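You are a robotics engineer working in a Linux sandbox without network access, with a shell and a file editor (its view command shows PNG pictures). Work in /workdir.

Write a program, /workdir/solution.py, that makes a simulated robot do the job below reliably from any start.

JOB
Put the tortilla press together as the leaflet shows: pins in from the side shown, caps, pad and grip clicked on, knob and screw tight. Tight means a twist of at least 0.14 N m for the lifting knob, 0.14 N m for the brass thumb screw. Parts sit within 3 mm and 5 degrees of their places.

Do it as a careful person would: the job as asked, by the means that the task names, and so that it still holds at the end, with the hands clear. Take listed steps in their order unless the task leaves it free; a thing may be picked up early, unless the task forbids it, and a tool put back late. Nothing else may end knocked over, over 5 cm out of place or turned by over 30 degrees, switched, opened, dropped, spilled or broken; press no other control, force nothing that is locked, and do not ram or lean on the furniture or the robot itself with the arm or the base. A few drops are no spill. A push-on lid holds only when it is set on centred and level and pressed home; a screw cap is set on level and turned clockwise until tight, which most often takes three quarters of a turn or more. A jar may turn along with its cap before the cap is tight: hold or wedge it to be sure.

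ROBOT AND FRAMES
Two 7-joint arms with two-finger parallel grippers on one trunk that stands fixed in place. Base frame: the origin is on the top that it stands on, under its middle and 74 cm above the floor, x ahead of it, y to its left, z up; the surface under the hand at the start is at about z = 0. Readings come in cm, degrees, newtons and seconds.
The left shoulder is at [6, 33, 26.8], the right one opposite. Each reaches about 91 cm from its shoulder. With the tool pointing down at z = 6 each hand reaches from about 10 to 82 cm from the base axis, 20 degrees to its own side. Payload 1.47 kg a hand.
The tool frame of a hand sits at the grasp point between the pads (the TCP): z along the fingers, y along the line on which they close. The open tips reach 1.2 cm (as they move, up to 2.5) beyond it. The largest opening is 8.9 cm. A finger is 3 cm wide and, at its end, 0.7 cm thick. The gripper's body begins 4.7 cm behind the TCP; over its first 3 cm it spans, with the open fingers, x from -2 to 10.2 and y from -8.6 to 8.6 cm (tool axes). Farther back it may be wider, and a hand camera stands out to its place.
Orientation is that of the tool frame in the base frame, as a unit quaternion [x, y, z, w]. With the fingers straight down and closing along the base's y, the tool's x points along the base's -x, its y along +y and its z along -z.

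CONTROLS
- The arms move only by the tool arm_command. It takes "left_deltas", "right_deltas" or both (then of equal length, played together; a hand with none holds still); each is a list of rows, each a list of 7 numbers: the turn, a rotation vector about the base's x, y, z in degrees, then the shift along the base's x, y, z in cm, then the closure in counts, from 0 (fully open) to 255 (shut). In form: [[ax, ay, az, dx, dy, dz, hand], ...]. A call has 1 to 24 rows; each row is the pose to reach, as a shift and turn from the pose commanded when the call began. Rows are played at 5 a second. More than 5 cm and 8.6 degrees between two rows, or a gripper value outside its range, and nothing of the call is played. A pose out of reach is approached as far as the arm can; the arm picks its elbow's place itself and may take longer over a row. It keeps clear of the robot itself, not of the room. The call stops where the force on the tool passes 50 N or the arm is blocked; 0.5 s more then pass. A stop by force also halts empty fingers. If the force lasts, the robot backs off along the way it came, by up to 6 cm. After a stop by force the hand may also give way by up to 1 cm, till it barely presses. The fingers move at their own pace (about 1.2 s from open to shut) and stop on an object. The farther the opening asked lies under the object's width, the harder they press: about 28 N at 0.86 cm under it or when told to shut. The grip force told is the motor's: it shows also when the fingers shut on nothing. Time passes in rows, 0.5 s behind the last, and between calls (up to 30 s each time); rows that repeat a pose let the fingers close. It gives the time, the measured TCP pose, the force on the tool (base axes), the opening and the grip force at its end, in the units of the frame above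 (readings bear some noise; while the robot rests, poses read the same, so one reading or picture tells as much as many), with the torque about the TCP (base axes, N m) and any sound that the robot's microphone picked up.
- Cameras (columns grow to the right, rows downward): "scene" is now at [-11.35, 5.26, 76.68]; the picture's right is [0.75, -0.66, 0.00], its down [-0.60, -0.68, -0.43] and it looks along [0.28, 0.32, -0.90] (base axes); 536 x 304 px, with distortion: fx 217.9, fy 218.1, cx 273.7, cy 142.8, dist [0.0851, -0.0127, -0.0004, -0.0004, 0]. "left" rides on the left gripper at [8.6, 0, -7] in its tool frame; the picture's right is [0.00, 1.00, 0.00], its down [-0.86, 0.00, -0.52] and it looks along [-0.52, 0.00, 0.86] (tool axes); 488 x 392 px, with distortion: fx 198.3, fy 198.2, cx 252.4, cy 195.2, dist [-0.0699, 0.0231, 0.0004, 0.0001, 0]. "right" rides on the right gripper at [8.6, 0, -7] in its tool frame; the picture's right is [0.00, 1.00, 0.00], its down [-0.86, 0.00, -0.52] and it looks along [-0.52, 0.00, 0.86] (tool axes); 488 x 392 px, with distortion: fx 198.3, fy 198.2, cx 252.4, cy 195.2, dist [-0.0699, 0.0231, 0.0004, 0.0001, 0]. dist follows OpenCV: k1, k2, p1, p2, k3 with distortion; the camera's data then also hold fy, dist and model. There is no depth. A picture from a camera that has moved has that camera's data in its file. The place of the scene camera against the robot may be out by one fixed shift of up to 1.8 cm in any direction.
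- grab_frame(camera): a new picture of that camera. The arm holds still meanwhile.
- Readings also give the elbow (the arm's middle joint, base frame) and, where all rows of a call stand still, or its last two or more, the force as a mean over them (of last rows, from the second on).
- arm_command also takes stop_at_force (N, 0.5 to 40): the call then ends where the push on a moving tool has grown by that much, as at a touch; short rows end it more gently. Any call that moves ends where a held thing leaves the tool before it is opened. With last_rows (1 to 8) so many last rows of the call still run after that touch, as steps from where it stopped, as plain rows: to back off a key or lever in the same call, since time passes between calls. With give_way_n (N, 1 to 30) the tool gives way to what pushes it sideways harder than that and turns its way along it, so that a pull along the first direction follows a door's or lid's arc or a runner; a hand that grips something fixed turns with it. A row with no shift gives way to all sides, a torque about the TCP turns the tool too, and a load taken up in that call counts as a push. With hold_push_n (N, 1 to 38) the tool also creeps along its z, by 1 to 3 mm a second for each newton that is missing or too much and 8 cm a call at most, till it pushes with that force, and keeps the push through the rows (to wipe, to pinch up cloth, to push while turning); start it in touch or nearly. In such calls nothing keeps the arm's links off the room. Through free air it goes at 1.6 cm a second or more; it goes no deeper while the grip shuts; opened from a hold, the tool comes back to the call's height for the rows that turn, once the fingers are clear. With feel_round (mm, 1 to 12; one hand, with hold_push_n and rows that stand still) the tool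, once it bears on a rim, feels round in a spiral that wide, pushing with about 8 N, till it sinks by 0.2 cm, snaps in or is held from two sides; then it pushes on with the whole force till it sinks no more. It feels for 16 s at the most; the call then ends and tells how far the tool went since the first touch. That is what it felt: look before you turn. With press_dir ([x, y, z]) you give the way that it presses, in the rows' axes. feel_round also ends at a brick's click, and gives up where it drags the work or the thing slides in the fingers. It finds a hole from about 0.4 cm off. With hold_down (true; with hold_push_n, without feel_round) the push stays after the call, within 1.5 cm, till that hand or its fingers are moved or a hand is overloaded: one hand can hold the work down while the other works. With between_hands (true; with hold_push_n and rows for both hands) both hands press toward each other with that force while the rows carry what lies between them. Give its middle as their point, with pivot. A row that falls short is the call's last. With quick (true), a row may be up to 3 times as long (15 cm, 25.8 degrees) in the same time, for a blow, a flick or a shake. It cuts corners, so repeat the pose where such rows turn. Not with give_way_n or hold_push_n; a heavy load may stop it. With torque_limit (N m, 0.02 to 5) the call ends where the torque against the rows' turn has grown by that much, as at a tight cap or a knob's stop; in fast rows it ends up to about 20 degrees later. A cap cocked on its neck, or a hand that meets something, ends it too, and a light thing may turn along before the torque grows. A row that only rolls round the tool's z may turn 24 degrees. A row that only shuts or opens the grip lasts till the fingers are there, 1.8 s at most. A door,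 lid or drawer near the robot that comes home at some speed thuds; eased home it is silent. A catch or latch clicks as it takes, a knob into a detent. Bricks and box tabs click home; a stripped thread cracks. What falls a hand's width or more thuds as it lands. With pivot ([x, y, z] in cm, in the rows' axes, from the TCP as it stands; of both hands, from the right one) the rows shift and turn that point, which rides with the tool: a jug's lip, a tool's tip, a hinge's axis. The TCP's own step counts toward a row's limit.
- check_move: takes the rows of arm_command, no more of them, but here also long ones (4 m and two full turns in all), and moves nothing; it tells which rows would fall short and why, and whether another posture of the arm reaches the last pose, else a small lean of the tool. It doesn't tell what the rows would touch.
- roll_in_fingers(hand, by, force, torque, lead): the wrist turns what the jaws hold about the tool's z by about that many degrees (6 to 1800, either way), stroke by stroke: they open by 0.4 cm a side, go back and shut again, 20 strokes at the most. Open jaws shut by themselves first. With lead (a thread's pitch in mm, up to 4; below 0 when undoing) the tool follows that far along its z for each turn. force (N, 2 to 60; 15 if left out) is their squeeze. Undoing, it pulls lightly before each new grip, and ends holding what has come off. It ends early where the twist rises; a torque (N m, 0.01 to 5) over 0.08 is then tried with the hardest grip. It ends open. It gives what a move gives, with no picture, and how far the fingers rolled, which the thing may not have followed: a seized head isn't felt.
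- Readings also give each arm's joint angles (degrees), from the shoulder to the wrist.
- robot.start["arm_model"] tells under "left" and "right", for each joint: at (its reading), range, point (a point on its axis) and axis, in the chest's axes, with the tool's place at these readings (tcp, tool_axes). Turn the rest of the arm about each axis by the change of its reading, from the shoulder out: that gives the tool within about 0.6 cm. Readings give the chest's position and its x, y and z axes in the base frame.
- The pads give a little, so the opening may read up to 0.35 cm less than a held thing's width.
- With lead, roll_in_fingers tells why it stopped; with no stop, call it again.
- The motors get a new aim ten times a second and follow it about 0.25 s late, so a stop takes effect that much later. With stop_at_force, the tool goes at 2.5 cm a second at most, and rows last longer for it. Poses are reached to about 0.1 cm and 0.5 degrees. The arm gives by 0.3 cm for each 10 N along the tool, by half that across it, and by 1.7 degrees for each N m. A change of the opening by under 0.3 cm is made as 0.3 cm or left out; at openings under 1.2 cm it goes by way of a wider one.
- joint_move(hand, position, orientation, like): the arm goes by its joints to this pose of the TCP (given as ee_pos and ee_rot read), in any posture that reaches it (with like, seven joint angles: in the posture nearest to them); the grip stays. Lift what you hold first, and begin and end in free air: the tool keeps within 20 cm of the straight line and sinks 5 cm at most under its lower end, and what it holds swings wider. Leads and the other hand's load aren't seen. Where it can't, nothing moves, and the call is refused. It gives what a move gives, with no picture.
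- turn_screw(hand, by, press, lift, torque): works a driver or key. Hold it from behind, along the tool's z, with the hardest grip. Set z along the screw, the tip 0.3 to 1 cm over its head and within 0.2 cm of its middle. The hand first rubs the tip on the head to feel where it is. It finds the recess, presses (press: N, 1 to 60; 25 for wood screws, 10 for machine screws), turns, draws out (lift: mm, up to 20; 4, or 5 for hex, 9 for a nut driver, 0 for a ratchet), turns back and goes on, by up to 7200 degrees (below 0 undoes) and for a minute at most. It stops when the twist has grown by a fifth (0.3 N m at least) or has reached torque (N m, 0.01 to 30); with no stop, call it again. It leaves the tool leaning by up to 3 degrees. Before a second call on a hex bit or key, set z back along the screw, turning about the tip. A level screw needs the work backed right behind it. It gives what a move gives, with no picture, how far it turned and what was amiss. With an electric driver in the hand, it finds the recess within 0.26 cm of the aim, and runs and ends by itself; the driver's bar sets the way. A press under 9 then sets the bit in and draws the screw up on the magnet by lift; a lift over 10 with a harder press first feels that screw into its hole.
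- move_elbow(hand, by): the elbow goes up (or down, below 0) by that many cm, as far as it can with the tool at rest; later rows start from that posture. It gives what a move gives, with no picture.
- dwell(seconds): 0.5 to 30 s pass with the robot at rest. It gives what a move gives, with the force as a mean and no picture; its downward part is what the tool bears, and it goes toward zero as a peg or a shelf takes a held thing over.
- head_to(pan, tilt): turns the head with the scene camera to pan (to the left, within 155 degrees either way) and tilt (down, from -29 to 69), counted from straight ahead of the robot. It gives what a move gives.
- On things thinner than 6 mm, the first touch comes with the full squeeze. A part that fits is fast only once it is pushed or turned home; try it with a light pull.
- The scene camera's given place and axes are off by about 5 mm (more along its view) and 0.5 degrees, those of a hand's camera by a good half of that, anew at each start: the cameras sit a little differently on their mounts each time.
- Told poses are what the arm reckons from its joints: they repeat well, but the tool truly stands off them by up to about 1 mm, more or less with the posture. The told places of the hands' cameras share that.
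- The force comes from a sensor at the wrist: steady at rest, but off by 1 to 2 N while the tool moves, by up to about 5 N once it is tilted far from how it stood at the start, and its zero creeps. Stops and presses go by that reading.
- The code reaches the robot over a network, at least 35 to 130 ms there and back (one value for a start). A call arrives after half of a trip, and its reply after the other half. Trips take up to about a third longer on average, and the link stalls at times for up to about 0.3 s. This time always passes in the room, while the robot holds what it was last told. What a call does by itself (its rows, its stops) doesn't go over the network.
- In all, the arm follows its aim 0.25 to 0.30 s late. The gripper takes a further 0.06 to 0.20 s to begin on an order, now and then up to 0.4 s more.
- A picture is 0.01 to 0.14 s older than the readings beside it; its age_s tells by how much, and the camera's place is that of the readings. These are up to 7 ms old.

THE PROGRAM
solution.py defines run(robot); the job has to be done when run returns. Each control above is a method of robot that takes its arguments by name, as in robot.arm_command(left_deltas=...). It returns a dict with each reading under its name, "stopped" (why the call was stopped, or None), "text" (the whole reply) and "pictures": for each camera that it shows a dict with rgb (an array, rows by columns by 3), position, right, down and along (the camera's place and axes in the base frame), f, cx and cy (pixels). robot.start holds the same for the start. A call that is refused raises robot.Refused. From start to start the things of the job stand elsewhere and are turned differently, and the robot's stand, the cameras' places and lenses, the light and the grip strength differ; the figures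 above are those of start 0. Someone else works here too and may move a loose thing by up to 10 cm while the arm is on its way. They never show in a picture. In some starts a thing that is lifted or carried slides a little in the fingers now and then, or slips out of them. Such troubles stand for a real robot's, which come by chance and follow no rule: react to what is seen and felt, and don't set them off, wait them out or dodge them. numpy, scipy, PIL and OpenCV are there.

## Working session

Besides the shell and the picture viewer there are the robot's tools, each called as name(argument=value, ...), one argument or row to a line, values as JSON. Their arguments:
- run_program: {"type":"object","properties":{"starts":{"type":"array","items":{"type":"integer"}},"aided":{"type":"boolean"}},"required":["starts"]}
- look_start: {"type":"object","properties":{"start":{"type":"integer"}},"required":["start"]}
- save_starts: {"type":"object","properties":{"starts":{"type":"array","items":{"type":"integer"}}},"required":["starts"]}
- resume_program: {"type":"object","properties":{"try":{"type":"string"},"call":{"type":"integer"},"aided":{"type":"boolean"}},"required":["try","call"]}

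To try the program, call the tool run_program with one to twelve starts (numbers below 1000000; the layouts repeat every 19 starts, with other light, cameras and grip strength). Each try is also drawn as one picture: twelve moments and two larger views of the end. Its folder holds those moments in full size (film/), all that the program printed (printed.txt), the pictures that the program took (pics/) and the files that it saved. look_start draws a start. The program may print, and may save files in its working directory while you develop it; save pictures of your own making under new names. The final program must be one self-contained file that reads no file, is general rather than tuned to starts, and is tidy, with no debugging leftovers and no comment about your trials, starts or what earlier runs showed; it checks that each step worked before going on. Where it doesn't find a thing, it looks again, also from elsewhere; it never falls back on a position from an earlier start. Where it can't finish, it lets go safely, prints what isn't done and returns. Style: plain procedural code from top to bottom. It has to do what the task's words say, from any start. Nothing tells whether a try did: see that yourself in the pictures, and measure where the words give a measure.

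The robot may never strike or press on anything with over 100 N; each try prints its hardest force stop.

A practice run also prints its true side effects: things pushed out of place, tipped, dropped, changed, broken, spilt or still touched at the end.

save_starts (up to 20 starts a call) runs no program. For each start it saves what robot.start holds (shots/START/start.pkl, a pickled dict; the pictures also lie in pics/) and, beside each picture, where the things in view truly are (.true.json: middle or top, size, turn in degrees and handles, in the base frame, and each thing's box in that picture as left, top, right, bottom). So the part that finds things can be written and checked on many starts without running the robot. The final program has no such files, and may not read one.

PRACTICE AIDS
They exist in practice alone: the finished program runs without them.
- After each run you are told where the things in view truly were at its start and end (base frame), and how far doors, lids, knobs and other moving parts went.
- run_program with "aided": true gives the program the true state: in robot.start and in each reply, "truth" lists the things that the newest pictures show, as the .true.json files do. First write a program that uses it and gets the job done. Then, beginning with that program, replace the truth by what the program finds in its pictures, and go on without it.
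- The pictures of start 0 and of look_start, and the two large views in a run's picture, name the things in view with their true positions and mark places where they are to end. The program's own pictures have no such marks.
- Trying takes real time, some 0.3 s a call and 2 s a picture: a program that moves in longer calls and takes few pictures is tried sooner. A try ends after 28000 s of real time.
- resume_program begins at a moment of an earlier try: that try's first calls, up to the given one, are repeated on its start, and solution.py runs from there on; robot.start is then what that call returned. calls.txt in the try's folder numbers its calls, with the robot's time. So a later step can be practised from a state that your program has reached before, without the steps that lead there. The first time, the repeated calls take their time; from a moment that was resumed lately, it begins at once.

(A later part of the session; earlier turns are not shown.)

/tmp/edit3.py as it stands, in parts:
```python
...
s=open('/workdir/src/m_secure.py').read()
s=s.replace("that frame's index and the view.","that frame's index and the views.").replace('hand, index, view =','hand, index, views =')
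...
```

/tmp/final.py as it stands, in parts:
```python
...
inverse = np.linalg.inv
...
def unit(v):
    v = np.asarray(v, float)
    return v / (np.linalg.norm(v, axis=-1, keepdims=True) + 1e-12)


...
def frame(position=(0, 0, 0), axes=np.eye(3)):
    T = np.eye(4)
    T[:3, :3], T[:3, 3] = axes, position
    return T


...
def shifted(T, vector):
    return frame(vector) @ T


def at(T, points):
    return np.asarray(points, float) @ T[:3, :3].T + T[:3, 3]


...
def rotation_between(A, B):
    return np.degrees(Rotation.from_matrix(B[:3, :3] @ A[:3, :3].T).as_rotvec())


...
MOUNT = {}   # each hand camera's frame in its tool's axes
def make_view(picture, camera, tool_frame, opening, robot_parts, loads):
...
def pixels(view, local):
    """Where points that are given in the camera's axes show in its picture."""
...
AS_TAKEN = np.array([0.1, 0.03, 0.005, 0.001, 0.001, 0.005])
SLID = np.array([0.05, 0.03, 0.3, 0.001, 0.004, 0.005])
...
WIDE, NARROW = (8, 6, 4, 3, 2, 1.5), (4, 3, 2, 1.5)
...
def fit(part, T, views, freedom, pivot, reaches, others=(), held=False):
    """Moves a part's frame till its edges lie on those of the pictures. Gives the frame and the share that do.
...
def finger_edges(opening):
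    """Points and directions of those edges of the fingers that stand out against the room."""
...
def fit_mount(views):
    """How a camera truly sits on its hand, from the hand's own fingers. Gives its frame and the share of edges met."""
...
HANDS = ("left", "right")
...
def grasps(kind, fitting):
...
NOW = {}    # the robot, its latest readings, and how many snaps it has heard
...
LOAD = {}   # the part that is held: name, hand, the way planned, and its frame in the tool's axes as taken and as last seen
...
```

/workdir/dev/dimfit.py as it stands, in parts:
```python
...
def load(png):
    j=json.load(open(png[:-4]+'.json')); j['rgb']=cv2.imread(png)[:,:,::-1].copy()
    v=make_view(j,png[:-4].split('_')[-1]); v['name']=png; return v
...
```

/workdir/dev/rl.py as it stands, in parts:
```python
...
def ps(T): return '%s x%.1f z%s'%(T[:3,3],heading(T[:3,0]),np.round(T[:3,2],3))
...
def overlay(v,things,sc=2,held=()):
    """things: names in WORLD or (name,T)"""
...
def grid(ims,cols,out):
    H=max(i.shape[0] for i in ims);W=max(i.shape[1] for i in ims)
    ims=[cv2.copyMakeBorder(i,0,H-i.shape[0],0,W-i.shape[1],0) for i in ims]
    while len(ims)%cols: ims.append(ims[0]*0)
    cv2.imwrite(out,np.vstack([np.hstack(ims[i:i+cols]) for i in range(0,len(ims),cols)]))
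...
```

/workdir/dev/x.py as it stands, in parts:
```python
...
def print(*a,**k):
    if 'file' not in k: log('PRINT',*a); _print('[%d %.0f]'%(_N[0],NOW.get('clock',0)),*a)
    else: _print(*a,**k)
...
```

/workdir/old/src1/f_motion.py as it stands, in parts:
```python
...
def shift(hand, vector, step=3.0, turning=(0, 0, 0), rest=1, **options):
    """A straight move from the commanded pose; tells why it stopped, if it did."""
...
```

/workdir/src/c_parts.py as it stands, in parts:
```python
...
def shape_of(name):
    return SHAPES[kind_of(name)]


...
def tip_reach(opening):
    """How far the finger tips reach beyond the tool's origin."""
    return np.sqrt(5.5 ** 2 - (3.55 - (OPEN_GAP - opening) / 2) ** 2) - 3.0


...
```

View /workdir/runs/055_start117/film.png

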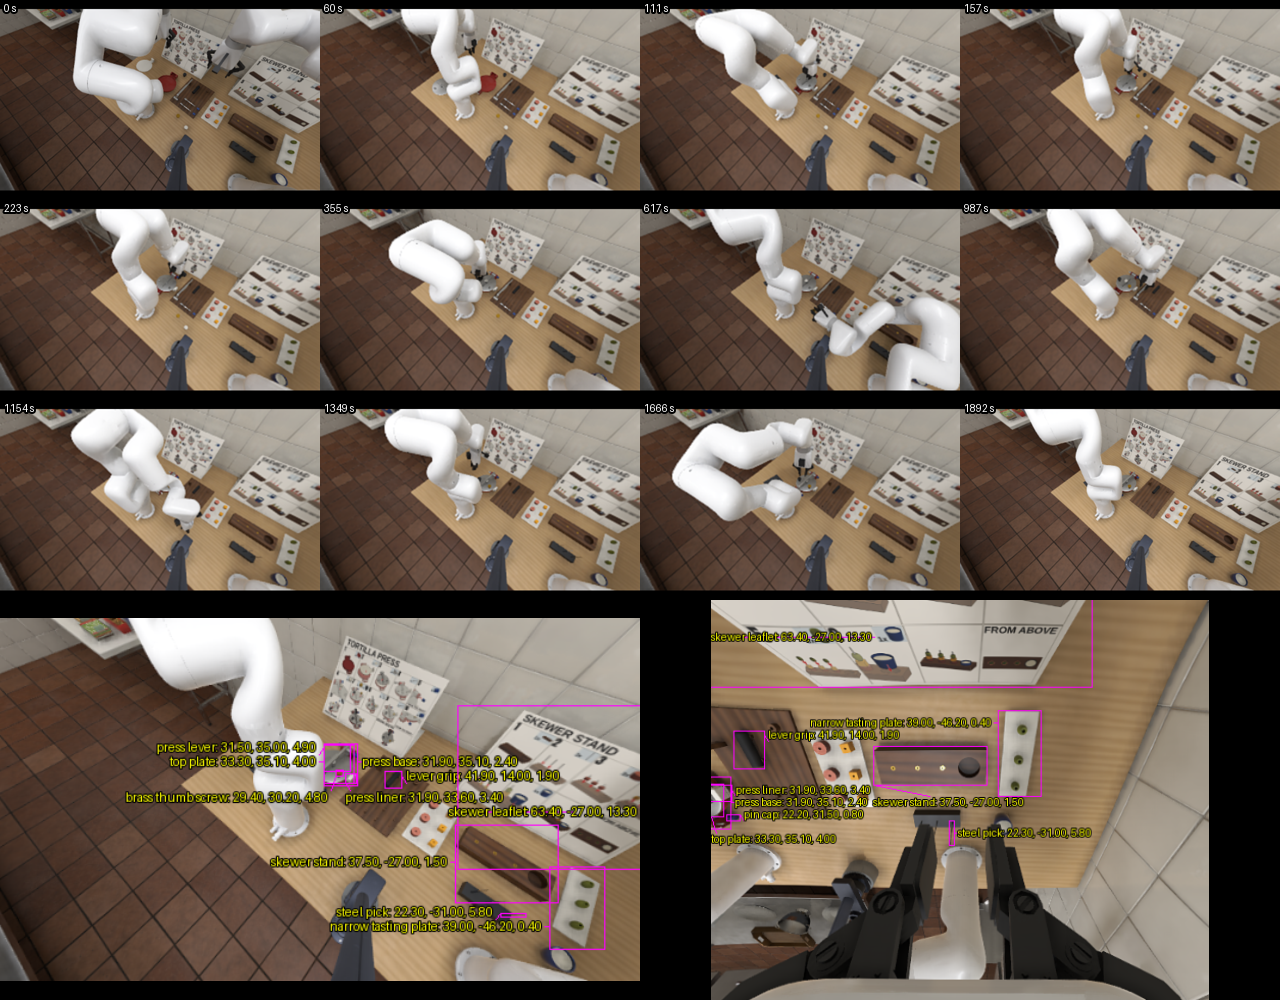

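```bash
cd /workdir; ls runs/055_start117 runs/055_start117/film; ls runs/055_start117/pics | grep png | tr '\n' ' '; echo; wc runs/055_start117/calls.txt; grep -n grab_frame runs/055_start117/calls.txt | cut -c1-60 | tail -90 | awk '{printf "%s | ", $0} END {print ""}'
```

```text
runs/055_start117:
calls.txt
film
film.png
pics
printed.txt
solution.py

runs/055_start117/film:
00_0s.png
01_60s.png
02_111s.png
03_157s.png
04_223s.png
05_355s.png
06_617s.png
07_987s.png
08_1154s.png
09_1349s.png
10_1666s.png
11_1892s.png
000_left.png 000_right.png 000_scene.png 005_right.png 009_right.png 012_right.png 016_left.png 020_left.png 024_left.png 028_left.png 030_left.png 038_left.png 040_left.png 051_left.png 055_left.png 057_left.png 066_left.png 068_left.png 071_left.png 083_left.png 086_left.png 090_left.png 092_left.png 100_left.png 103_left.png 114_left.png 118_left.png 121_left.png 127_left.png 130_left.png 139_left.png 159_right.png 163_right.png 166_right.png 175_left.png 177_left.png 184_left.png 186_left.png 192_left.png 204_left.png 206_left.png 209_left.png 213_left.png 215_left.png 223_left.png 225_left.png 237_left.png 251_left.png 253_left.png 255_left.png 258_left.png 265_right.png 267_right.png 278_right.png 280_right.png 283_right.png 286_right.png 288_right.png 291_right.png 295_right.png 297_right.png 311_right.png 313_right.png 315_right.png 317_right.png 319_right.png 322_right.png 324_right.png 326_right.png 339_left.png 343_left.png 346_left.png 353_right.png 356_right.png 361_right.png 370_left.png 373_left.png 376_left.png 378_left.png 382_left.png 385_left.png 391_left.png 393_left.png 400_left.png 402_left.png 411_left.png 424_left.png 426_left.png 429_left.png 438_left.png 441_left.png 447_left.png 449_left.png 451_left.png 461_left.png 466_left.png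 471_left.png 473_left.png 481_left.png 483_left.png 492_left.png 500_right.png 502_right.png 510_right.png 522_left.png 526_left.png 528_left.png 530_left.png 532_left.png 534_left.png 537_left.png 540_left.png 549_left.png 558_left.png 560_left.png 562_left.png 564_left.png 566_left.png 568_left.png 570_left.png 572_left.png 580_left.png 588_left.png 590_left.png 592_left.png 594_left.png 596_left.png 598_left.png 600_left.png 602_left.png 610_left.png 619_left.png 621_left.png 623_left.png 625_left.png 627_left.png 629_left.png 631_left.png 633_left.png 640_left.png 648_left.png 650_left.png 652_left.png 654_left.png 656_left.png 659_left.png 661_left.png 663_left.png 671_left.png 679_left.png 681_left.png 683_left.png 685_left.png 687_left.png 689_left.png 691_left.png 693_left.png 699_left.png 708_left.png 710_left.png 712_left.png 714_left.png 716_left.png 718_left.png 720_left.png 722_left.png 732_left.png 740_left.png 742_left.png 744_left.png 746_left.png 748_left.png 751_left.png 753_left.png 755_left.png 761_left.png 763_left.png 772_left.png 774_left.png 776_left.png 778_left.png 781_left.png 792_left.png 797_left.png 801_left.png 805_left.png 807_left.png 809_left.png 811_left.png 813_left.png 815_left.png 817_left.png 819_left.png 823_left.png 827_left.png 829_left.png 831_left.png 833_left.png 835_left.png 838_left.png 840_left.png 842_left.png 846_left.png 850_left.png 852_left.png 854_left.png 856_left.png 858_left.png 860_left.png 862_left.png 864_left.png 868_left.png 872_left.png 874_left.png 876_left.png 878_left.png 881_left.png 883_left.png 885_left.png 887_left.png 891_left.png 895_left.png 897_left.png 899_left.png 901_left.png 903_left.png 905_left.png 907_left.png 909_left.png 913_left.png 917_left.png 919_left.png 921_left.png 923_left.png 925_left.png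 928_left.png 930_left.png 932_left.png 936_left.png 940_left.png 942_left.png 944_left.png 
  885  3540 21312 runs/055_start117/calls.txt
631:631 1391.3 s grab_frame | 633:633 1394.0 s grab_frame | 635:635 1398.7 s grab_frame | 637:637 1403.4 s grab_frame | 639:639 1404.9 s grab_frame | 645:645 1413.6 s grab_frame | 653:653 1427.0 s grab_frame | 655:655 1429.7 s grab_frame | 657:657 1434.4 s grab_frame | 659:659 1438.2 s grab_frame | 661:661 1440.9 s grab_frame | 663:663 1445.6 s grab_frame | 665:665 1450.2 s grab_frame | 667:667 1451.8 s grab_frame | 677:677 1465.3 s grab_frame | 685:685 1479.2 s grab_frame | 687:687 1481.8 s grab_frame | 689:689 1486.5 s grab_frame | 691:691 1490.3 s grab_frame | 693:693 1493.0 s grab_frame | 695:695 1497.7 s grab_frame | 697:697 1501.7 s grab_frame | 699:699 1503.2 s grab_frame | 705:705 1512.6 s grab_frame | 707:707 1516.4 s grab_frame | 716:716 1534.0 s grab_frame | 718:718 1537.5 s grab_frame | 720:720 1540.1 s grab_frame | 722:722 1544.8 s grab_frame | 725:725 1554.1 s grab_frame | 736:736 1573.0 s grab_frame | 740:740 1580.7 s grab_frame | 744:744 1587.3 s grab_frame | 748:748 1594.4 s grab_frame | 750:750 1597.0 s grab_frame | 752:752 1601.7 s grab_frame | 754:754 1610.5 s grab_frame | 756:756 1613.2 s grab_frame | 758:758 1618.1 s grab_frame | 760:760 1622.7 s grab_frame | 762:762 1627.3 s grab_frame | 766:766 1633.9 s grab_frame | 770:770 1641.7 s grab_frame | 772:772 1644.4 s grab_frame | 774:774 1649.1 s grab_frame | 776:776 1658.7 s grab_frame | 778:778 1661.4 s grab_frame | 780:780 1666.1 s grab_frame | 782:782 1670.9 s grab_frame | 784:784 1675.6 s grab_frame | 788:788 1682.1 s grab_frame | 792:792 1689.7 s grab_frame | 794:794 1692.3 s grab_frame | 796:796 1697.0 s grab_frame | 798:798 1705.6 s grab_frame | 800:800 1708.3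 s grab_frame | 802:802 1713.0 s grab_frame | 804:804 1718.5 s grab_frame | 806:806 1723.3 s grab_frame | 810:810 1730.0 s grab_frame | 814:814 1737.5 s grab_frame | 816:816 1740.2 s grab_frame | 818:818 1745.0 s grab_frame | 820:820 1753.6 s grab_frame | 822:822 1756.3 s grab_frame | 824:824 1760.9 s grab_frame | 826:826 1765.9 s grab_frame | 828:828 1770.5 s grab_frame | 832:832 1777.0 s grab_frame | 836:836 1784.6 s grab_frame | 838:838 1787.3 s grab_frame | 840:840 1792.0 s grab_frame | 842:842 1800.0 s grab_frame | 844:844 1802.7 s grab_frame | 846:846 1807.4 s grab_frame | 848:848 1811.9 s grab_frame | 850:850 1816.7 s grab_frame | 854:854 1823.2 s grab_frame | 858:858 1830.4 s grab_frame | 860:860 1833.0 s grab_frame | 862:862 1837.7 s grab_frame | 864:864 1845.7 s grab_frame | 866:866 1848.4 s grab_frame | 868:868 1853.0 s grab_frame | 870:870 1856.8 s grab_frame | 872:872 1861.5 s grab_frame | 876:876 1868.0 s grab_frame | 880:880 1875.2 s grab_frame | 882:882 1877.9 s grab_frame | 884:884 1882.6 s grab_frame | 
```

```bash
cd /workdir && cat dev/mont.py | head -30; python3 - <<'E'
from PIL import Image, ImageDraw
ids=[528,530,532,534,537,540,549,558,560,562,564,566,568,570,572,580]
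W=Image.new('RGB',(4*400,4*321))
for k,i in enumerate(ids):
    im=Image.open('runs/055_start117/pics/%d_left.png'%i).convert('RGB').resize((400,321))
    ImageDraw.Draw(im).text((3,3),str(i),fill=(255,255,0))
    W.paste(im,(k%4*400,k//4*321))
W.save('v/m117a.png')
E
```

```text
import sys,glob,cv2,numpy as np
# mont.py out cols scale crop(x0,y0,x1,y1|all) files...
out,cols,sc,crop=sys.argv[1],int(sys.argv[2]),float(sys.argv[3]),sys.argv[4]
ims=[]
for f in sys.argv[5:]:
    im=cv2.imread(f)
    if crop!='all':
        x0,y0,x1,y1=map(int,crop.split(',')); im=im[y0:y1,x0:x1]
    im=cv2.resize(im,None,fx=sc,fy=sc,interpolation=cv2.INTER_CUBIC if sc>1 else cv2.INTER_AREA)
    cv2.putText(im,f.split('/')[-1][:-4],(5,15),0,0.5,(0,255,255),1); ims.append(im)
H=max(i.shape[0] for i in ims);W=max(i.shape[1] for i in ims)
ims=[cv2.copyMakeBorder(i,0,H-i.shape[0],0,W-i.shape[1],0) for i in ims]
while len(ims)%cols: ims.append(ims[0]*0)
cv2.imwrite(out,np.vstack([np.hstack(ims[i:i+cols]) for i in range(0,len(ims),cols)]))
```

View /workdir/v/m117a.png

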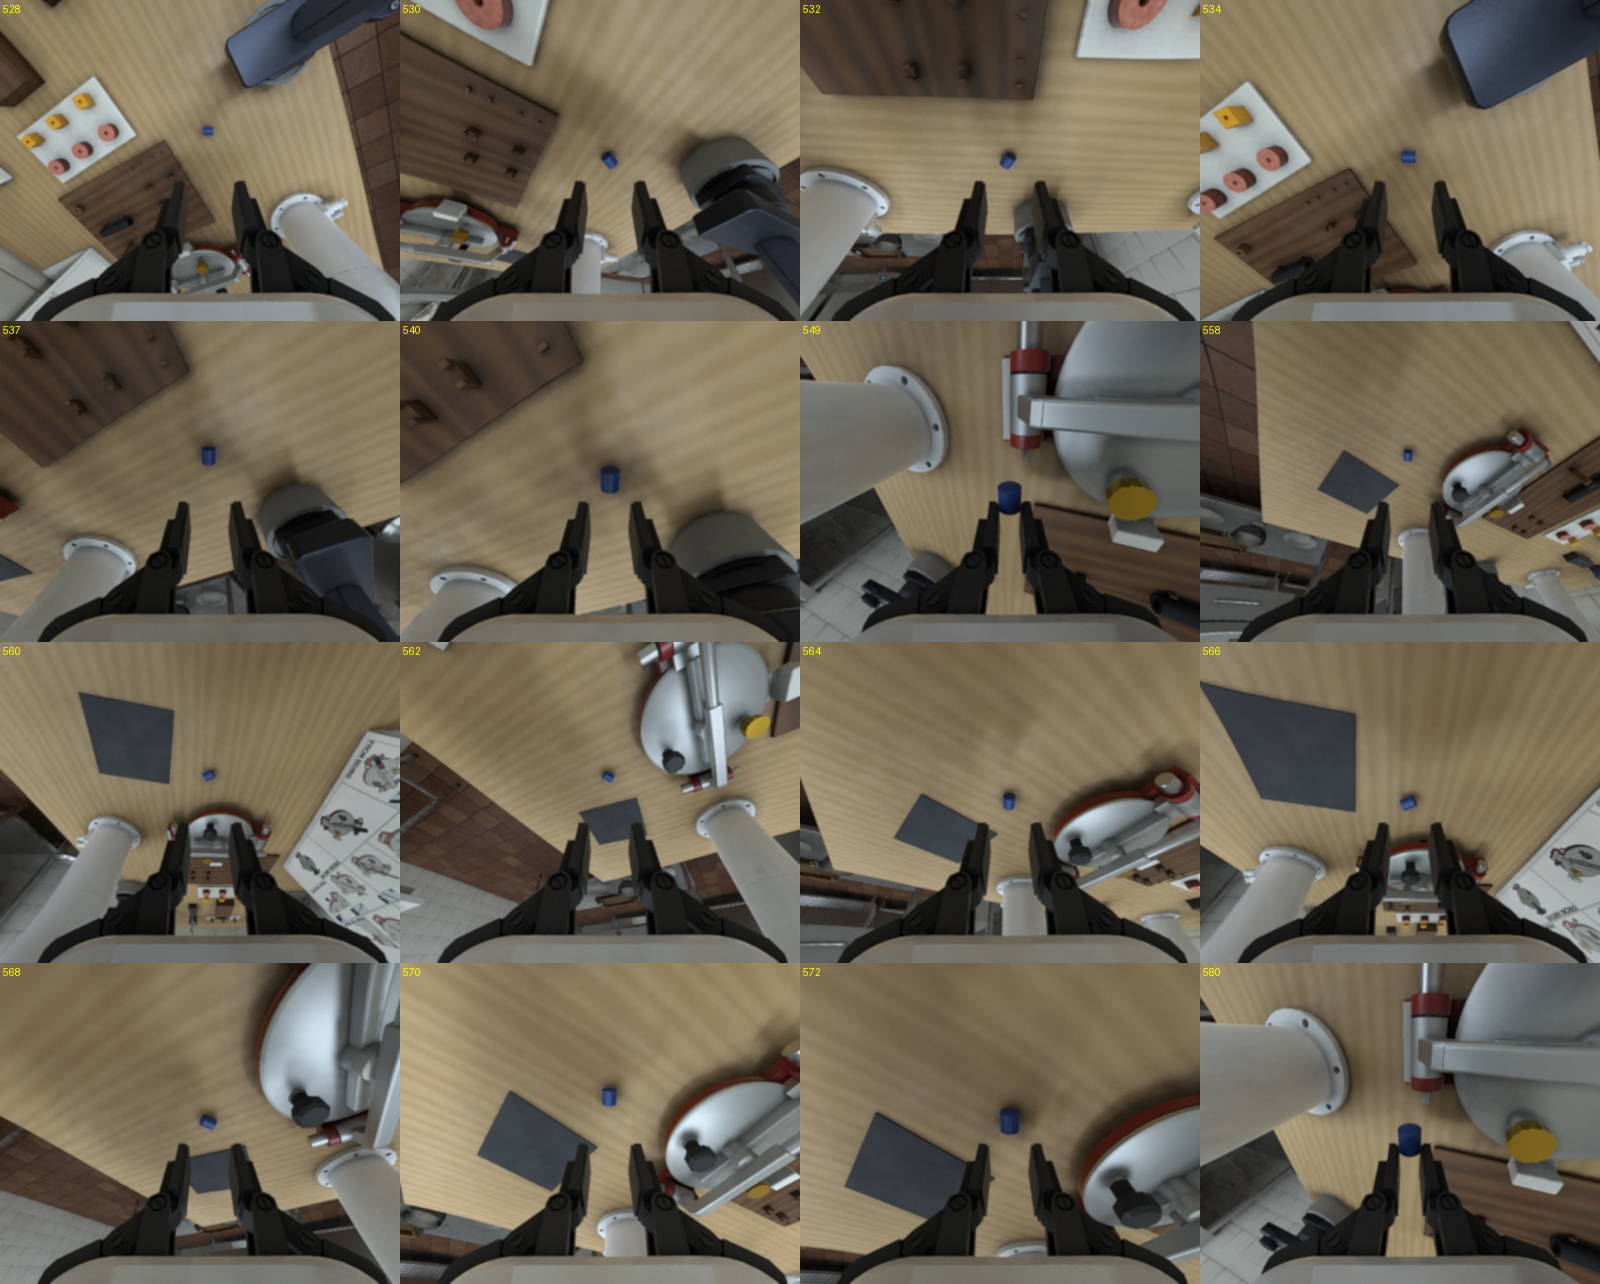

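```bash
cd /workdir && P=runs/055_start117/pics; python3 dev/mont.py v/m117b.png 4 0.8 all $P/481_left.png $P/483_left.png $P/492_left.png $P/500_right.png $P/502_right.png $P/510_right.png $P/522_left.png $P/526_left.png; python3 dev/mont.py v/m117c.png 6 2.6 205,140,305,250 $P/500_right.png $P/502_right.png $P/510_right.png $P/530_left.png $P/532_left.png $P/534_left.png $P/537_left.png $P/540_left.png $P/549_left.png $P/564_left.png $P/566_left.png $P/568_left.png $P/570_left.png $P/572_left.png $P/580_left.png $P/594_left.png $P/596_left.png $P/598_left.png $P/600_left.png $P/602_left.png $P/610_left.png $P/753_left.png $P/755_left.png $P/763_left.png; sed -n 1,3p runs/055_start117/calls.txt; cat $P/510_right.json
```

```text
1 4.1 s arm_command
2 8.9 s arm_command
3 10.6 s arm_command
{"position": [23.96, 36.53, 16.16], "right": [0.9844, -0.0351, -0.1721], "down": [0.058, -0.8598, 0.5073], "along": [-0.1658, -0.5094, -0.8445], "f": 198.3, "cx": 252.4, "cy": 195.2, "fy": 198.2, "dist": [-0.0699, 0.0231, 0.0004, 0.0001, 0], "model": "radial", "age_s": 0.039}
```

View /workdir/v/m117b.png

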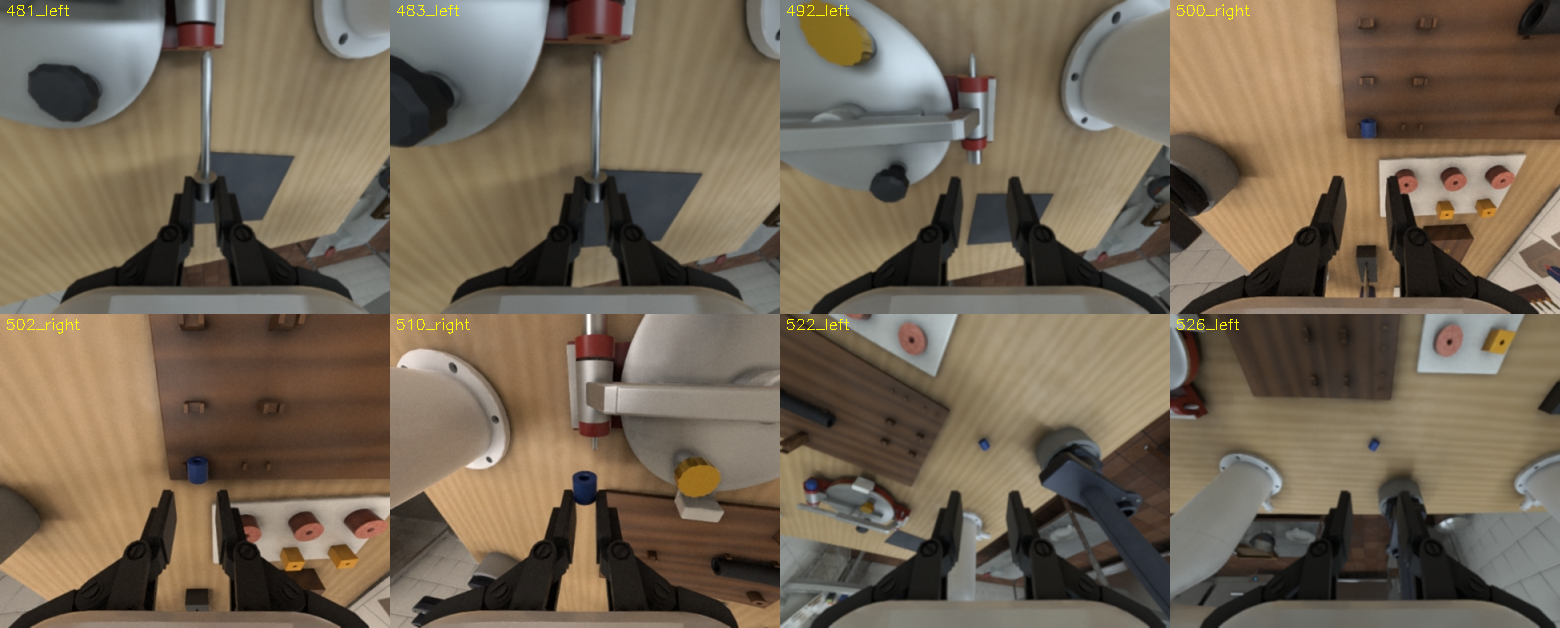

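View /workdir/v/m117c.png

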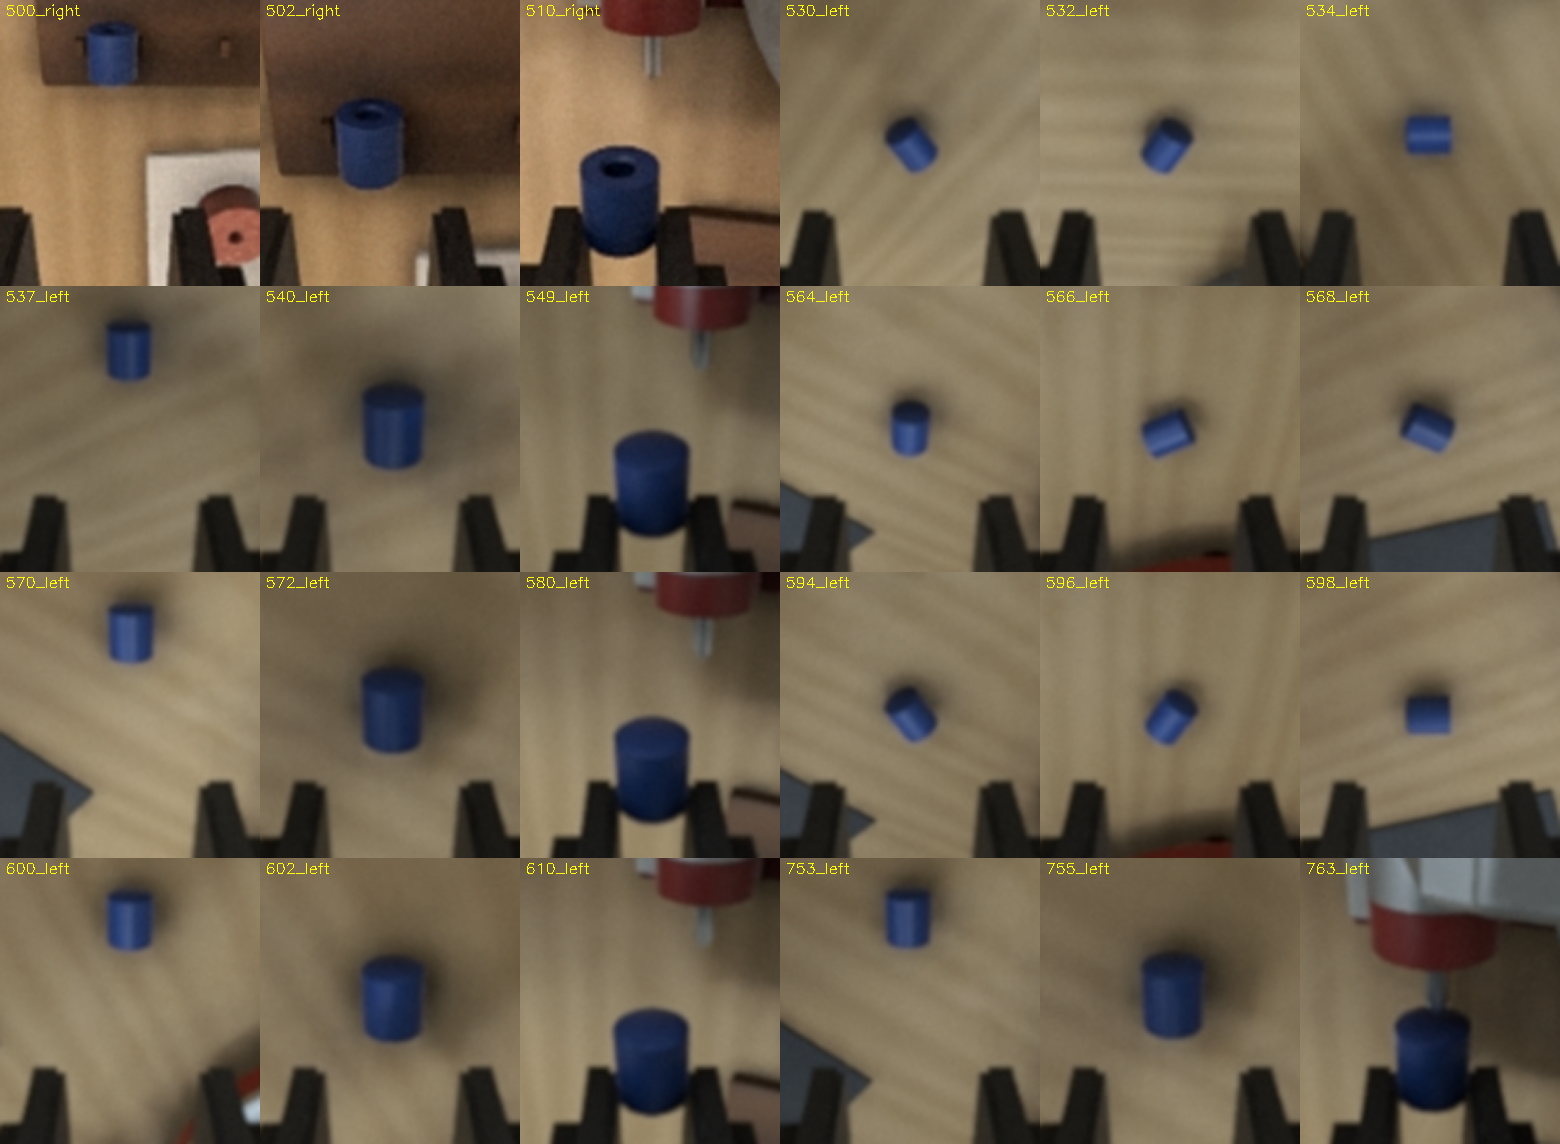

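```bash
cd /workdir && cat dev/rl.py; cat dev/ov.py; cat dev/x.py; cat dev/mk.sh; grep -h -E "turned in the fingers|wrong way round" runs/04[0-9]*/printed.txt runs/05*/printed.txt | sort | uniq -c; grep -l -E "turned in the fingers|wrong way round" runs/04[0-9]*/printed.txt runs/05*/printed.txt; ls runs | sed 's/_start.*//' | uniq -c | tail -22 | tr '\n' ' '
```

```text
"""Offline access to the views of a logged run: R=Run('026_start1'); v=R.view(191) restores the state and gives the view."""
import pickle,glob,sys,time,copy,os
for f in sorted(glob.glob('/workdir/src/[a-y]_*.py')): exec(open(f).read())
np.set_printoptions(precision=2, suppress=True, linewidth=200)
TN={'base':'press base','board':'parts board','liner':'press liner','plate':'top plate','pad':'lever pad','knob':'lifting knob','screw':'brass thumb screw','lever':'press lever','grip':'lever grip','pin':'hinge pin','cap':'pin cap'}
def ps(T): return '%s x%.1f z%s'%(T[:3,3],heading(T[:3,0]),np.round(T[:3,2],3))
def terr(name,T):
    if T is None: return ''
    k=kind_of(name); ts=[t for t in (NOW.get('truth') or []) if t['name']==TN[k]]
    if not ts: return ''
    m=middle_of(name,T); t=min(ts,key=lambda t:np.linalg.norm(m-t['centre']))
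    if k in RESTS: return 'ERR %s tilt %.0f/%s'%(m-t['centre'],angle(T[:3,2],Z),t['tilt'])
    return 'ERR %s yaw %.1f'%(m-t['centre'],wrap(heading(T[:3,0])-t['yaw']))
def restore(st):
    st=copy.deepcopy(st)
    for T in st['WORLD'].values(): T[:3,:3]=Rotation.from_matrix(T[:3,:3]).as_matrix()
    for k,v in st.items():
        g=globals()[k]
        if isinstance(g,list): g[:]=v
        else: g.clear(); g.update(v)
class Run:
    def __init__(s,name):
        s.dir='/workdir/runs/'+name; d=pickle.load(open(s.dir+'/log.pkl','rb'))
        s.views={v['call']:v for v in d['views']}; s.files=dict(zip(s.views,sorted((f for f in glob.glob(s.dir+'/pics/*.png') if not os.path.basename(f).startswith('000')),key=lambda f:int(os.path.basename(f).split('_')[0])))); s.states=d['states']
        s.room={k:(v.astype(np.float32) if v.dtype.kind=='f' else v) for k,v in d['ROOM'].items()}; ROOM.update(s.room)
        s.mount=None; m={}
        for h in HANDS:
            cs=[c for c in sorted(s.views) if s.views[c]['camera']==h][:3]
            if len(cs)==3:
                v0=s.views[cs[0]]; MOUNT[h]=inverse(v0['tool'])@v0['told']; m[h]=fit_mount([s.view(c,False) for c in cs])[0]
        s.mount=m; MOUNT.update(m)
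    def state(s,call):
        ROOM.update(s.room); restore([st for st in s.states if st[0]<=call][-1][2]); MOUNT.update(s.mount)
    def view(s,call,state=True):
        m=s.views[call]; st=m['state']
        if state: ROOM.update(s.room); restore(st); MOUNT.update(s.mount)
        rgb=cv2.imread(s.files[call])[:,:,::-1].copy()
        L=st['LOAD']; loads=[(shape_of(L['name']),m['tool']@L['frame'])] if L else []
        pic=dict(rgb=rgb,position=m['told'][:3,3],right=m['told'][:3,0],down=m['told'][:3,1],along=m['told'][:3,2],f=m['focal'][0],fy=m['focal'][1],cx=m['centre'][0],cy=m['centre'][1],dist=m['dist'])
        return make_view(pic,m['camera'],m['tool'],m['gap'],robot_shapes(m['joints'],m['camera']),loads)
def overlay(v,things,sc=2,held=()):
    """things: names in WORLD or (name,T)"""
    im=cv2.resize(v['rgb'][:,:,::-1],None,fx=sc,fy=sc,interpolation=cv2.INTER_CUBIC)
    for th in things:
        n,T=(th,WORLD[th]) if isinstance(th,str) else th
        isload=LOAD and LOAD['name']==n
        p,uv,nr=seen_edges(v,shape_of(n),T,[] if isload else (neighbours(n,T) if n in WORLD else [])+v['loads'])
        if len(p)<2: continue
        off,st=edge_offsets(v,uv,nr,1.5); ok=(abs(off)<1.1)&(st>4)
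        for u,o in zip(uv,ok): cv2.circle(im,tuple(int(round(x*16)) for x in (u+.5)*sc-.5),12,(0,255,0) if o else (255,0,255),-1,cv2.LINE_AA,4)
    return im
def grid(ims,cols,out):
    H=max(i.shape[0] for i in ims);W=max(i.shape[1] for i in ims)
    ims=[cv2.copyMakeBorder(i,0,H-i.shape[0],0,W-i.shape[1],0) for i in ims]
    while len(ims)%cols: ims.append(ims[0]*0)
    cv2.imwrite(out,np.vstack([np.hstack(ims[i:i+cols]) for i in range(0,len(ims),cols)]))
def crop(im,v,point,half,sc):
    u=project(v,[point])[0]*sc; x,y=int(u[0]),int(u[1]); h=int(half*sc)
    im=cv2.copyMakeBorder(im,h,h,h,h,0); x=min(max(x,0),im.shape[1]-2*h); y=min(max(y,0),im.shape[0]-2*h)
    return im[y:y+2*h,x:x+2*h]
def checks(R):
    """(part name, view calls) of each check_bearer in the log"""
    out=[];cur=[];name=None;skip=False
    for l in open(R.dir+'/log.txt'):
        w=l.split()
        if len(w)<4 or not w[0].isdigit(): continue
        if w[2]=='==': name=' '.join(w[4:]); cur=[]; skip=False
        elif w[2] in ('find','fetch'): skip=True
        elif w[2]=='look': cur.append(int(w[0]))
        elif w[2]=='closed': cur=[]
        elif w[2:4]==['refit','base'] and not skip and cur: out.append((name,list(cur),w[4]=='True'))
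    return out
def true_frame(name):
    t=[t for t in NOW.get('truth') or [] if t['name']==TN[kind_of(name)]]
    if not t: return None
    T=flat(0,0,t[0]['yaw']); T[:2,3]=np.array(t[0]['centre'][:2])-at(T,MIDDLE[name])[:2]; return T
"""ov.py out cols scale run:call:name,name ..."""
exec(open('/workdir/dev/rl.py').read())
ims=[]
for a in sys.argv[4:]:
    r,c,n=a.split(':'); R=Run(r); v=R.view(int(c))
    th=[x for x in n.split(',') if x in WORLD]+([(LOAD['name'],load_frame())] if LOAD and 'L' in n.split(',') else [])
    ims.append(overlay(v,th,float(sys.argv[3])))
grid(ims,int(sys.argv[2]),'/workdir/v/'+sys.argv[1]+'.png')


# ======================================================== development logger
import pickle, time, traceback, copy
np.set_printoptions(precision=2, suppress=True, linewidth=200)
TN={'base':'press base','board':'parts board','liner':'press liner','plate':'top plate','pad':'lever pad','knob':'lifting knob','screw':'brass thumb screw','lever':'press lever','grip':'lever grip','pin':'hinge pin','cap':'pin cap'}
_LOG=open('log.txt','w'); _N=[0]; _VIEWS=[]; _STATES=[]; _DEPTH=[0]
def log(*a):
    print('%4d %6.1f'%(_N[0],NOW.get('clock',0)),'  '*_DEPTH[0]+' '.join(str(x) for x in a),file=_LOG,flush=True)
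def ps(T): return '%s x%.1f z%s'%(T[:3,3],heading(T[:3,0]),np.round(T[:3,2],3))
def terr(name,T):
    if T is None: return ''
    k=kind_of(name); ts=[t for t in (NOW.get('truth') or []) if t['name']==TN[k]]
    if not ts: return ''
    m=middle_of(name,T); t=min(ts,key=lambda t:np.linalg.norm(m-t['centre']))
    if k in RESTS: return 'ERR %s tilt %.0f/%s'%(m-t['centre'],angle(T[:3,2],Z),t['tilt'])
    yaw=heading(T[:3,0])
    return 'ERR %s yaw %.1f'%(m-t['centre'],wrap(yaw-t['yaw']))
_STD=('clock','left_','right_','chest','head pan','stops so far','hardest press','left joints allow','right joints allow','stopped','truth'); _HARD=['']
class _Spy:
    def __init__(s,r): s._r=r; s.start=r.start; s.Refused=r.Refused
    def __getattr__(s,n):
        f=getattr(s._r,n)
        def g(**k):
            _N[0]+=1
            try: r=f(**k)
            except s._r.Refused as e:
                log('REFUSED',n,str(e)[:200]); raise
            if n=='grab_frame':
                if 'truth' in r: NOW['truth']=r['truth']
                return r
            h=k.get('hand') or ('left' if 'left_deltas' in k else 'right')
            ex=[l for l in r['text'].split('\n') if l and not l.startswith(_STD)]
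            for l in r['text'].split('\n'):
                if l.startswith('hardest press') and l!=_HARD[0]: _HARD[0]=l; print(l)
                elif 'leant' in l: print(l)
            F=np.array(r[h+'_force'])
            if r['stopped'] or ex or np.linalg.norm(F)>4 or n!='arm_command':
                log('.',n[:5],h[0],r[h+'_ee_pos'],'F',F,'gap',r[h+'_finger_gap'],(r['stopped'] or '')[:70],ex or '','t=%.1f'%r['clock'])
            return r
        return g
def _wrap(fn,before=None,after=None,indent=False):
    f=globals()[fn]
    def g(*a,**k):
        if before: log(before(*a,**k))
        _DEPTH[0]+=indent; t0=time.process_time()
        try: r=f(*a,**k)
        finally: _DEPTH[0]-=indent
        if after:
            s=after(r,*a,**k)
            if s: log(s+(' cpu %.1f'%(time.process_time()-t0) if time.process_time()-t0>1 else ''))
        return r
    globals()[fn]=g
def _state(): return copy.deepcopy(dict(WORLD=WORLD,BEARER=BEARER,MOUNT=MOUNT,LOAD=LOAD,LOST=LOST,DONE=DONE,FAILED=FAILED,BUSY=BUSY,CLOSURE=CLOSURE,INSPECTED=INSPECTED,WOOD=WOOD,NOW={k:v for k,v in NOW.items() if k not in ('robot','pictures','arm_model')}))
def _looked(v,hand):
    _VIEWS.append(dict(call=_N[0],camera=hand,told=v['tool']@MOUNT[hand],focal=v['focal'],centre=v['centre'],dist=v['dist'],tool=v['tool'],gap=v['gap'],joints={h:joints_of(h) for h in HANDS},state=_state()))
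    return 'look %s %s'%(hand,ps(tool(hand)))
def _work(name):
    _STATES.append((_N[0],name,_state())); return '== work_on '+name
def _way(w): return w and '%s cost %.1f start-tool %s goal-tool %s'%(w['hand'],w['cost'],ps(w['start']@w['grasp']),ps(w['goal']@w['grasp']))
_wrap('look',after=_looked)
_wrap('work_on',before=_work,indent=True)
_wrap('fit_mount',after=lambda r,v:'mount %s share %.2f'%(r[0][:3,3]-[8.6,0,-7],r[1]))
_wrap('search',after=lambda r,n,*a:'search %s mark %.2f %s %s'%(n,r[0],r[1] is not None and ps(r[1]),terr(n,r[1])))
_wrap('way_to_seat',after=lambda r,n,s:_DEPTH[0]<=2 and 'way_to_seat %s'%_way(r))
_wrap('way_by_table',after=lambda r,n,s:'way_by_table %s'%_way(r),indent=True)
_wrap('roomier_places',after=lambda r,*a:'roomier %s from %s cramp %.1f'%(len(r[0]) and '%s %.1f'%(ps(r[0][0]),r[1][0]),ps(WORLD['base']),cramping(WORLD['base'][None])[0]))
_wrap('way_to_shove',after=lambda r,n,*a:'way_to_shove %s %s'%(n,r and '%s %.1f %s -> %s'%(r['hand'],r['cost'],ps(r['start']),r['end'][:3,3])))
_wrap('push',after=lambda r,h,g,l,*a:'push left %.2f lim %s at %s'%(r,l,tool(h)[:3,3]))
_wrap('travel',after=lambda r,h,g:'travelled %s %s q%s'%(h,ps(tool(h)),joints_of(h).round(0)))
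_wrap('out_of_seat',after=lambda r,n,*a:'out_of_seat %s %.2f'%(n,r))
_wrap('close_at',after=lambda r,h,g,n:'closed on %s gap %.2f at %s'%(n,gap(h),ps(tool(h))))
_wrap('let_go',after=lambda r,h,o:'let go')
_LAST={}
_fit=fit
def fit(name,T,views,*a,**k):
    r=_fit(name,T,views,*a,**k); _LAST.setdefault('shares',[]).append(r[1]); return r
_judged=judged
def judged(*a,**k):
    r=_judged(*a,**k); _LAST.setdefault('marks',[]).append(r[0]); return r
def _clear(f):
    def g(*a,**k):
        _LAST.clear(); return f(*a,**k)
    return g
for _n in ('refit','check_loose','check_load'): globals()[_n]=_clear(globals()[_n])
_wrap('refit',after=lambda r,n,v,*a,**k:'refit %s %s share %.2f col %.2f %s %s'%(n,r,max(_LAST['shares']),colour_match(n,WORLD[n],v),ps(WORLD[n]),terr(n,WORLD[n])))
_wrap('check_loose',after=lambda r,n,v:'loose %s mark %.2f %s %s'%(n,max(_LAST['marks']),ps(WORLD[n]),terr(n,WORLD[n])))
_wrap('check_load',after=lambda r,v:'load share %.2f n%d moved %s turned %s %s'%(max(_LAST['shares']),len(_LAST['shares']),middle_of(LOAD['name'],LOAD['frame'])-middle_of(LOAD['name'],LOAD['taken']),rotation_between(LOAD['taken'],LOAD['frame']).round(1),terr(LOAD['name'],load_frame()))+' TAKEN '+terr(LOAD['name'],tool(LOAD['hand'])@LOAD['taken'])+' s0 %.2f'%_LAST['shares'][0])
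_wrap('lose',before=lambda n,w:'LOSE %s %s marks %s'%(n,w,np.round(max(_LAST.get('marks',[0])),2)))
for _n in ('find','fetch','deliver','set_down','make_room','clear_away'): _wrap(_n,before=lambda *a,_n=_n:_n+' '+' '.join(map(str,a)),indent=True)
_print=print
def print(*a,**k):
    if 'file' not in k: log('PRINT',*a); _print('[%d %.0f]'%(_N[0],NOW.get('clock',0)),*a)
    else: _print(*a,**k)
_run=run
def run(robot):
    try: _run(_Spy(robot))
    except Exception:
        print(traceback.format_exc()[-1200:])
    finally:
        pickle.dump(dict(views=_VIEWS,states=_STATES,ROOM={k:(v.astype(np.float16) if v.dtype.kind=='f' else v) for k,v in ROOM.items()}),open('log.pkl','wb'))
        print('cpu %.0f'%time.process_time())
#!/bin/bash
# mk.sh [experiment.py] : library + logger + experiment -> solution.py
cd /workdir; cat $(ls src/[a-y]_*.py) dev/x.py $1 > solution.py; python3 -c "import ast;ast.parse(open('solution.py').read())"; date
      1 [80 152] plate: the plate has turned in the fingers
      1 front cap: the front cap has turned in the fingers
      7 front cap: the front cap is held the wrong way round
      1 plate: the plate has turned in the fingers
runs/045_start88/printed.txt
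runs/055_start117/printed.txt
runs/055_start126/printed.txt
      1 034       1 035      12 036       1 037      12 038       1 039       1 040      12 041       1 042       1 043      12 044      12 045       1 046      12 047       1 048       1 049       1 050       1 051       1 052       1 053      12 054      12 055 
```

```bash
cd /workdir && P=runs/055_start126/pics; ls $P | grep png | head -50 | tr '\n' ' '; cat runs/055_start126/printed.txt
```

```text
000_left.png 000_right.png 000_scene.png 005_right.png 009_right.png 012_right.png 019_left.png 022_left.png 026_left.png 030_left.png 032_left.png 046_left.png 049_left.png 051_left.png 056_left.png 058_left.png 066_left.png 068_left.png 080_left.png 084_left.png 086_left.png 098_left.png 100_left.png 103_left.png 144_left.png 146_left.png 160_left.png 162_left.png 164_left.png 167_left.png 169_left.png 177_left.png 180_left.png 182_left.png 188_left.png 192_left.png 195_left.png 197_left.png 209_left.png 211_left.png 221_left.png 225_left.png 227_left.png 233_left.png 235_left.png 244_left.png 262_left.png 264_left.png 270_left.png 276_left.png plate: the plate does not go in
plate: the plate has turned in the fingers
The press is put together.
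```

save_starts(
  starts=[117,126],
)

```text
shots/117: start.pkl, pics/000_scene.true.json, pics/000_right.true.json, pics/000_left.true.json
shots/126: start.pkl, pics/000_scene.true.json, pics/000_right.true.json, pics/000_left.true.json
```

```bash
cd /workdir && cat > dev/ul.py <<'E'
"""Views of an unlogged run: U=Plain('055_start117'); U.view(510,gap). Needs shots/START/start.pkl."""
exec(open('/workdir/dev/rl.py').read())
import json
class Plain:
    def __init__(s,name):
        s.dir='/workdir/runs/'+name; st=pickle.load(open('/workdir/shots/%s/start.pkl'%name.split('start')[1],'rb'))
        s.rot,s.shift={},{}
        for h in HANDS:
            T=frame(st[h+'_ee_pos'],Rotation.from_quat(st[h+'_ee_rot']).as_matrix()); p=st['pictures'][h]
            s.rot[h]=T[:3,:3].T@Rotation.from_matrix(np.column_stack([p['right'],p['down'],p['along']])).as_matrix()
            s.shift[h]=np.array(p['position'])-at(T,[8.6,0,-7])
        s.files={int(os.path.basename(f).split('_')[0]):f for f in glob.glob(s.dir+'/pics/*.png') if not os.path.basename(f).startswith('000')}
        MOUNT.clear(); s.cal={}
        for h in HANDS:
            cs=[c for c in sorted(s.files) if h in s.files[c]][:3]
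            s.cal[h]=[s.view(c,g) for c,g in zip(cs,(8.88,5.0,2.0))]; told=MOUNT[h]
            MOUNT[h],sh=fit_mount(s.cal[h]); print(h,'told',told[:3,3]-[8.6,0,-7],'fit',MOUNT[h][:3,3]-[8.6,0,-7],rotation_between(told,MOUNT[h]),'share %.2f'%sh)
    def view(s,c,gap,loads=()):
        f=s.files[c]; h='left' if 'left' in f else 'right'; p=json.load(open(f[:-4]+'.json')); p['rgb']=cv2.imread(f)[:,:,::-1].copy()
        R=Rotation.from_matrix(np.column_stack([p['right'],p['down'],p['along']])).as_matrix()@s.rot[h].T
        T=frame(np.array(p['position'])-s.shift[h]-R@[8.6,0,-7],R)
        return make_view(p,h,T,gap,[],list(loads))
E
cat > dev/t117.py <<'E'
exec(open('/workdir/dev/ul.py').read())
U=Plain('055_start117'); print(U.shift)
ims=[]
tools,costs=grasps('cap',True)
for c in (510,549,163):
  v=U.view(c,1.57)
  for g,co in zip(tools,costs):
    if co>2.5: continue
    name='front cap'; taken=inverse(g); NOW.update({v['camera']+'_finger_gap':1.57})
    down=unit(-v['tool'][2,:3]*[1,0,1]); pivot=frame(Z*(tip_reach(1.57)-0.7),np.column_stack([np.cross(Y,down),Y,down]))
    fits=[fit(shape_of(name),shifted(taken,down*drop),[v],SLID if drop else AS_TAKEN,pivot,NARROW,held=True) for drop in (0,.3,.6,.9,1.2)]
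    print(c,ps(taken),[(round(s,2),(T-taken)[:3,3]) for T,s in fits])
    LOAD.update(name=name); im=overlay(v,[(name,v['tool']@fits[0][0])],6)
    e=finger_edges(1.57); 
    for u in pixels(v,at(inverse(MOUNT[v['camera']]),e['points'])): cv2.circle(im,tuple(int(x) for x in (u+.5)*6),2,(0,255,255),-1)
    ims.append(im[170*6:270*6,200*6:290*6])
grid(ims,3,'/workdir/v/t.png')
E
python3 dev/t117.py
```

```text
left told [-0.04  0.03 -0.09] fit [-0.06 -0.16  0.29] [0.   0.13 0.16] share 0.79
right told [ 0.04 -0.07 -0.06] fit [0.02 0.39 0.2 ] [0.09 0.03 0.1 ] share 0.30
{'left': array([-0.06, -0.04,  0.08]), 'right': array([0.02, 0.07, 0.06])}
510 [ 2.78 -0.    1.95] x-0.0 z[-1. -0. -0.] [(0.4, array([ 0.05, -0.04,  0.  ])), (0.34, array([-0.  , -0.03,  0.18])), (0.39, array([-0.  , -0.01,  0.54])), (0.21, array([ 0.  , -0.  ,  0.91])), (0.14, array([-0.  , -0.  ,  1.16]))]
510 [ 2.78 -0.    2.1 ] x-0.0 z[-1. -0. -0.] [(0.42, array([-0.02, -0.03, -0.  ])), (0.41, array([ 0.01, -0.01,  0.35])), (0.31, array([-0.01, -0.02,  0.45])), (0.15, array([-0.  , -0.  ,  0.86])), (0.1, array([-0.01, -0.01,  1.19]))]
549 [ 2.78 -0.    1.95] x-0.0 z[-1. -0. -0.] [(0.49, array([ 0.05, -0.  , -0.  ])), (0.55, array([-0.02, -0.01,  0.33])), (0.52, array([-0.02, -0.01,  0.37])), (0.45, array([-0.01, -0.01,  0.7 ])), (0.39, array([ 0.01, -0.  ,  1.17]))]
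549 [ 2.78 -0.    2.1 ] x-0.0 z[-1. -0. -0.] [(0.56, array([-0.01, -0.01,  0.  ])), (0.54, array([-0.02, -0.01,  0.2 ])), (0.46, array([-0.01, -0.01,  0.51])), (0.37, array([ 0.01, -0.  ,  0.93])), (0.38, array([ 0.01, -0.  ,  1.08]))]
163 [ 2.78 -0.    1.95] x-0.0 z[-1. -0. -0.] [(0.17, array([ 0.06,  0.01, -0.01])), (0.17, array([0.05, 0.01, 0.26])), (0.23, array([0.11, 0.01, 0.61])), (0.25, array([0.15, 0.  , 0.81])), (0.2, array([0.2 , 0.01, 1.13]))]
163 [ 2.78 -0.    2.1 ] x-0.0 z[-1. -0. -0.] [(0.18, array([ 0.06,  0.01, -0.01])), (0.06, array([ 0.05, -0.  ,  0.28])), (0.23, array([0.11, 0.01, 0.6 ])), (0.21, array([ 0.13, -0.  ,  0.77])), (0.25, array([0.2 , 0.01, 1.1 ]))]
```

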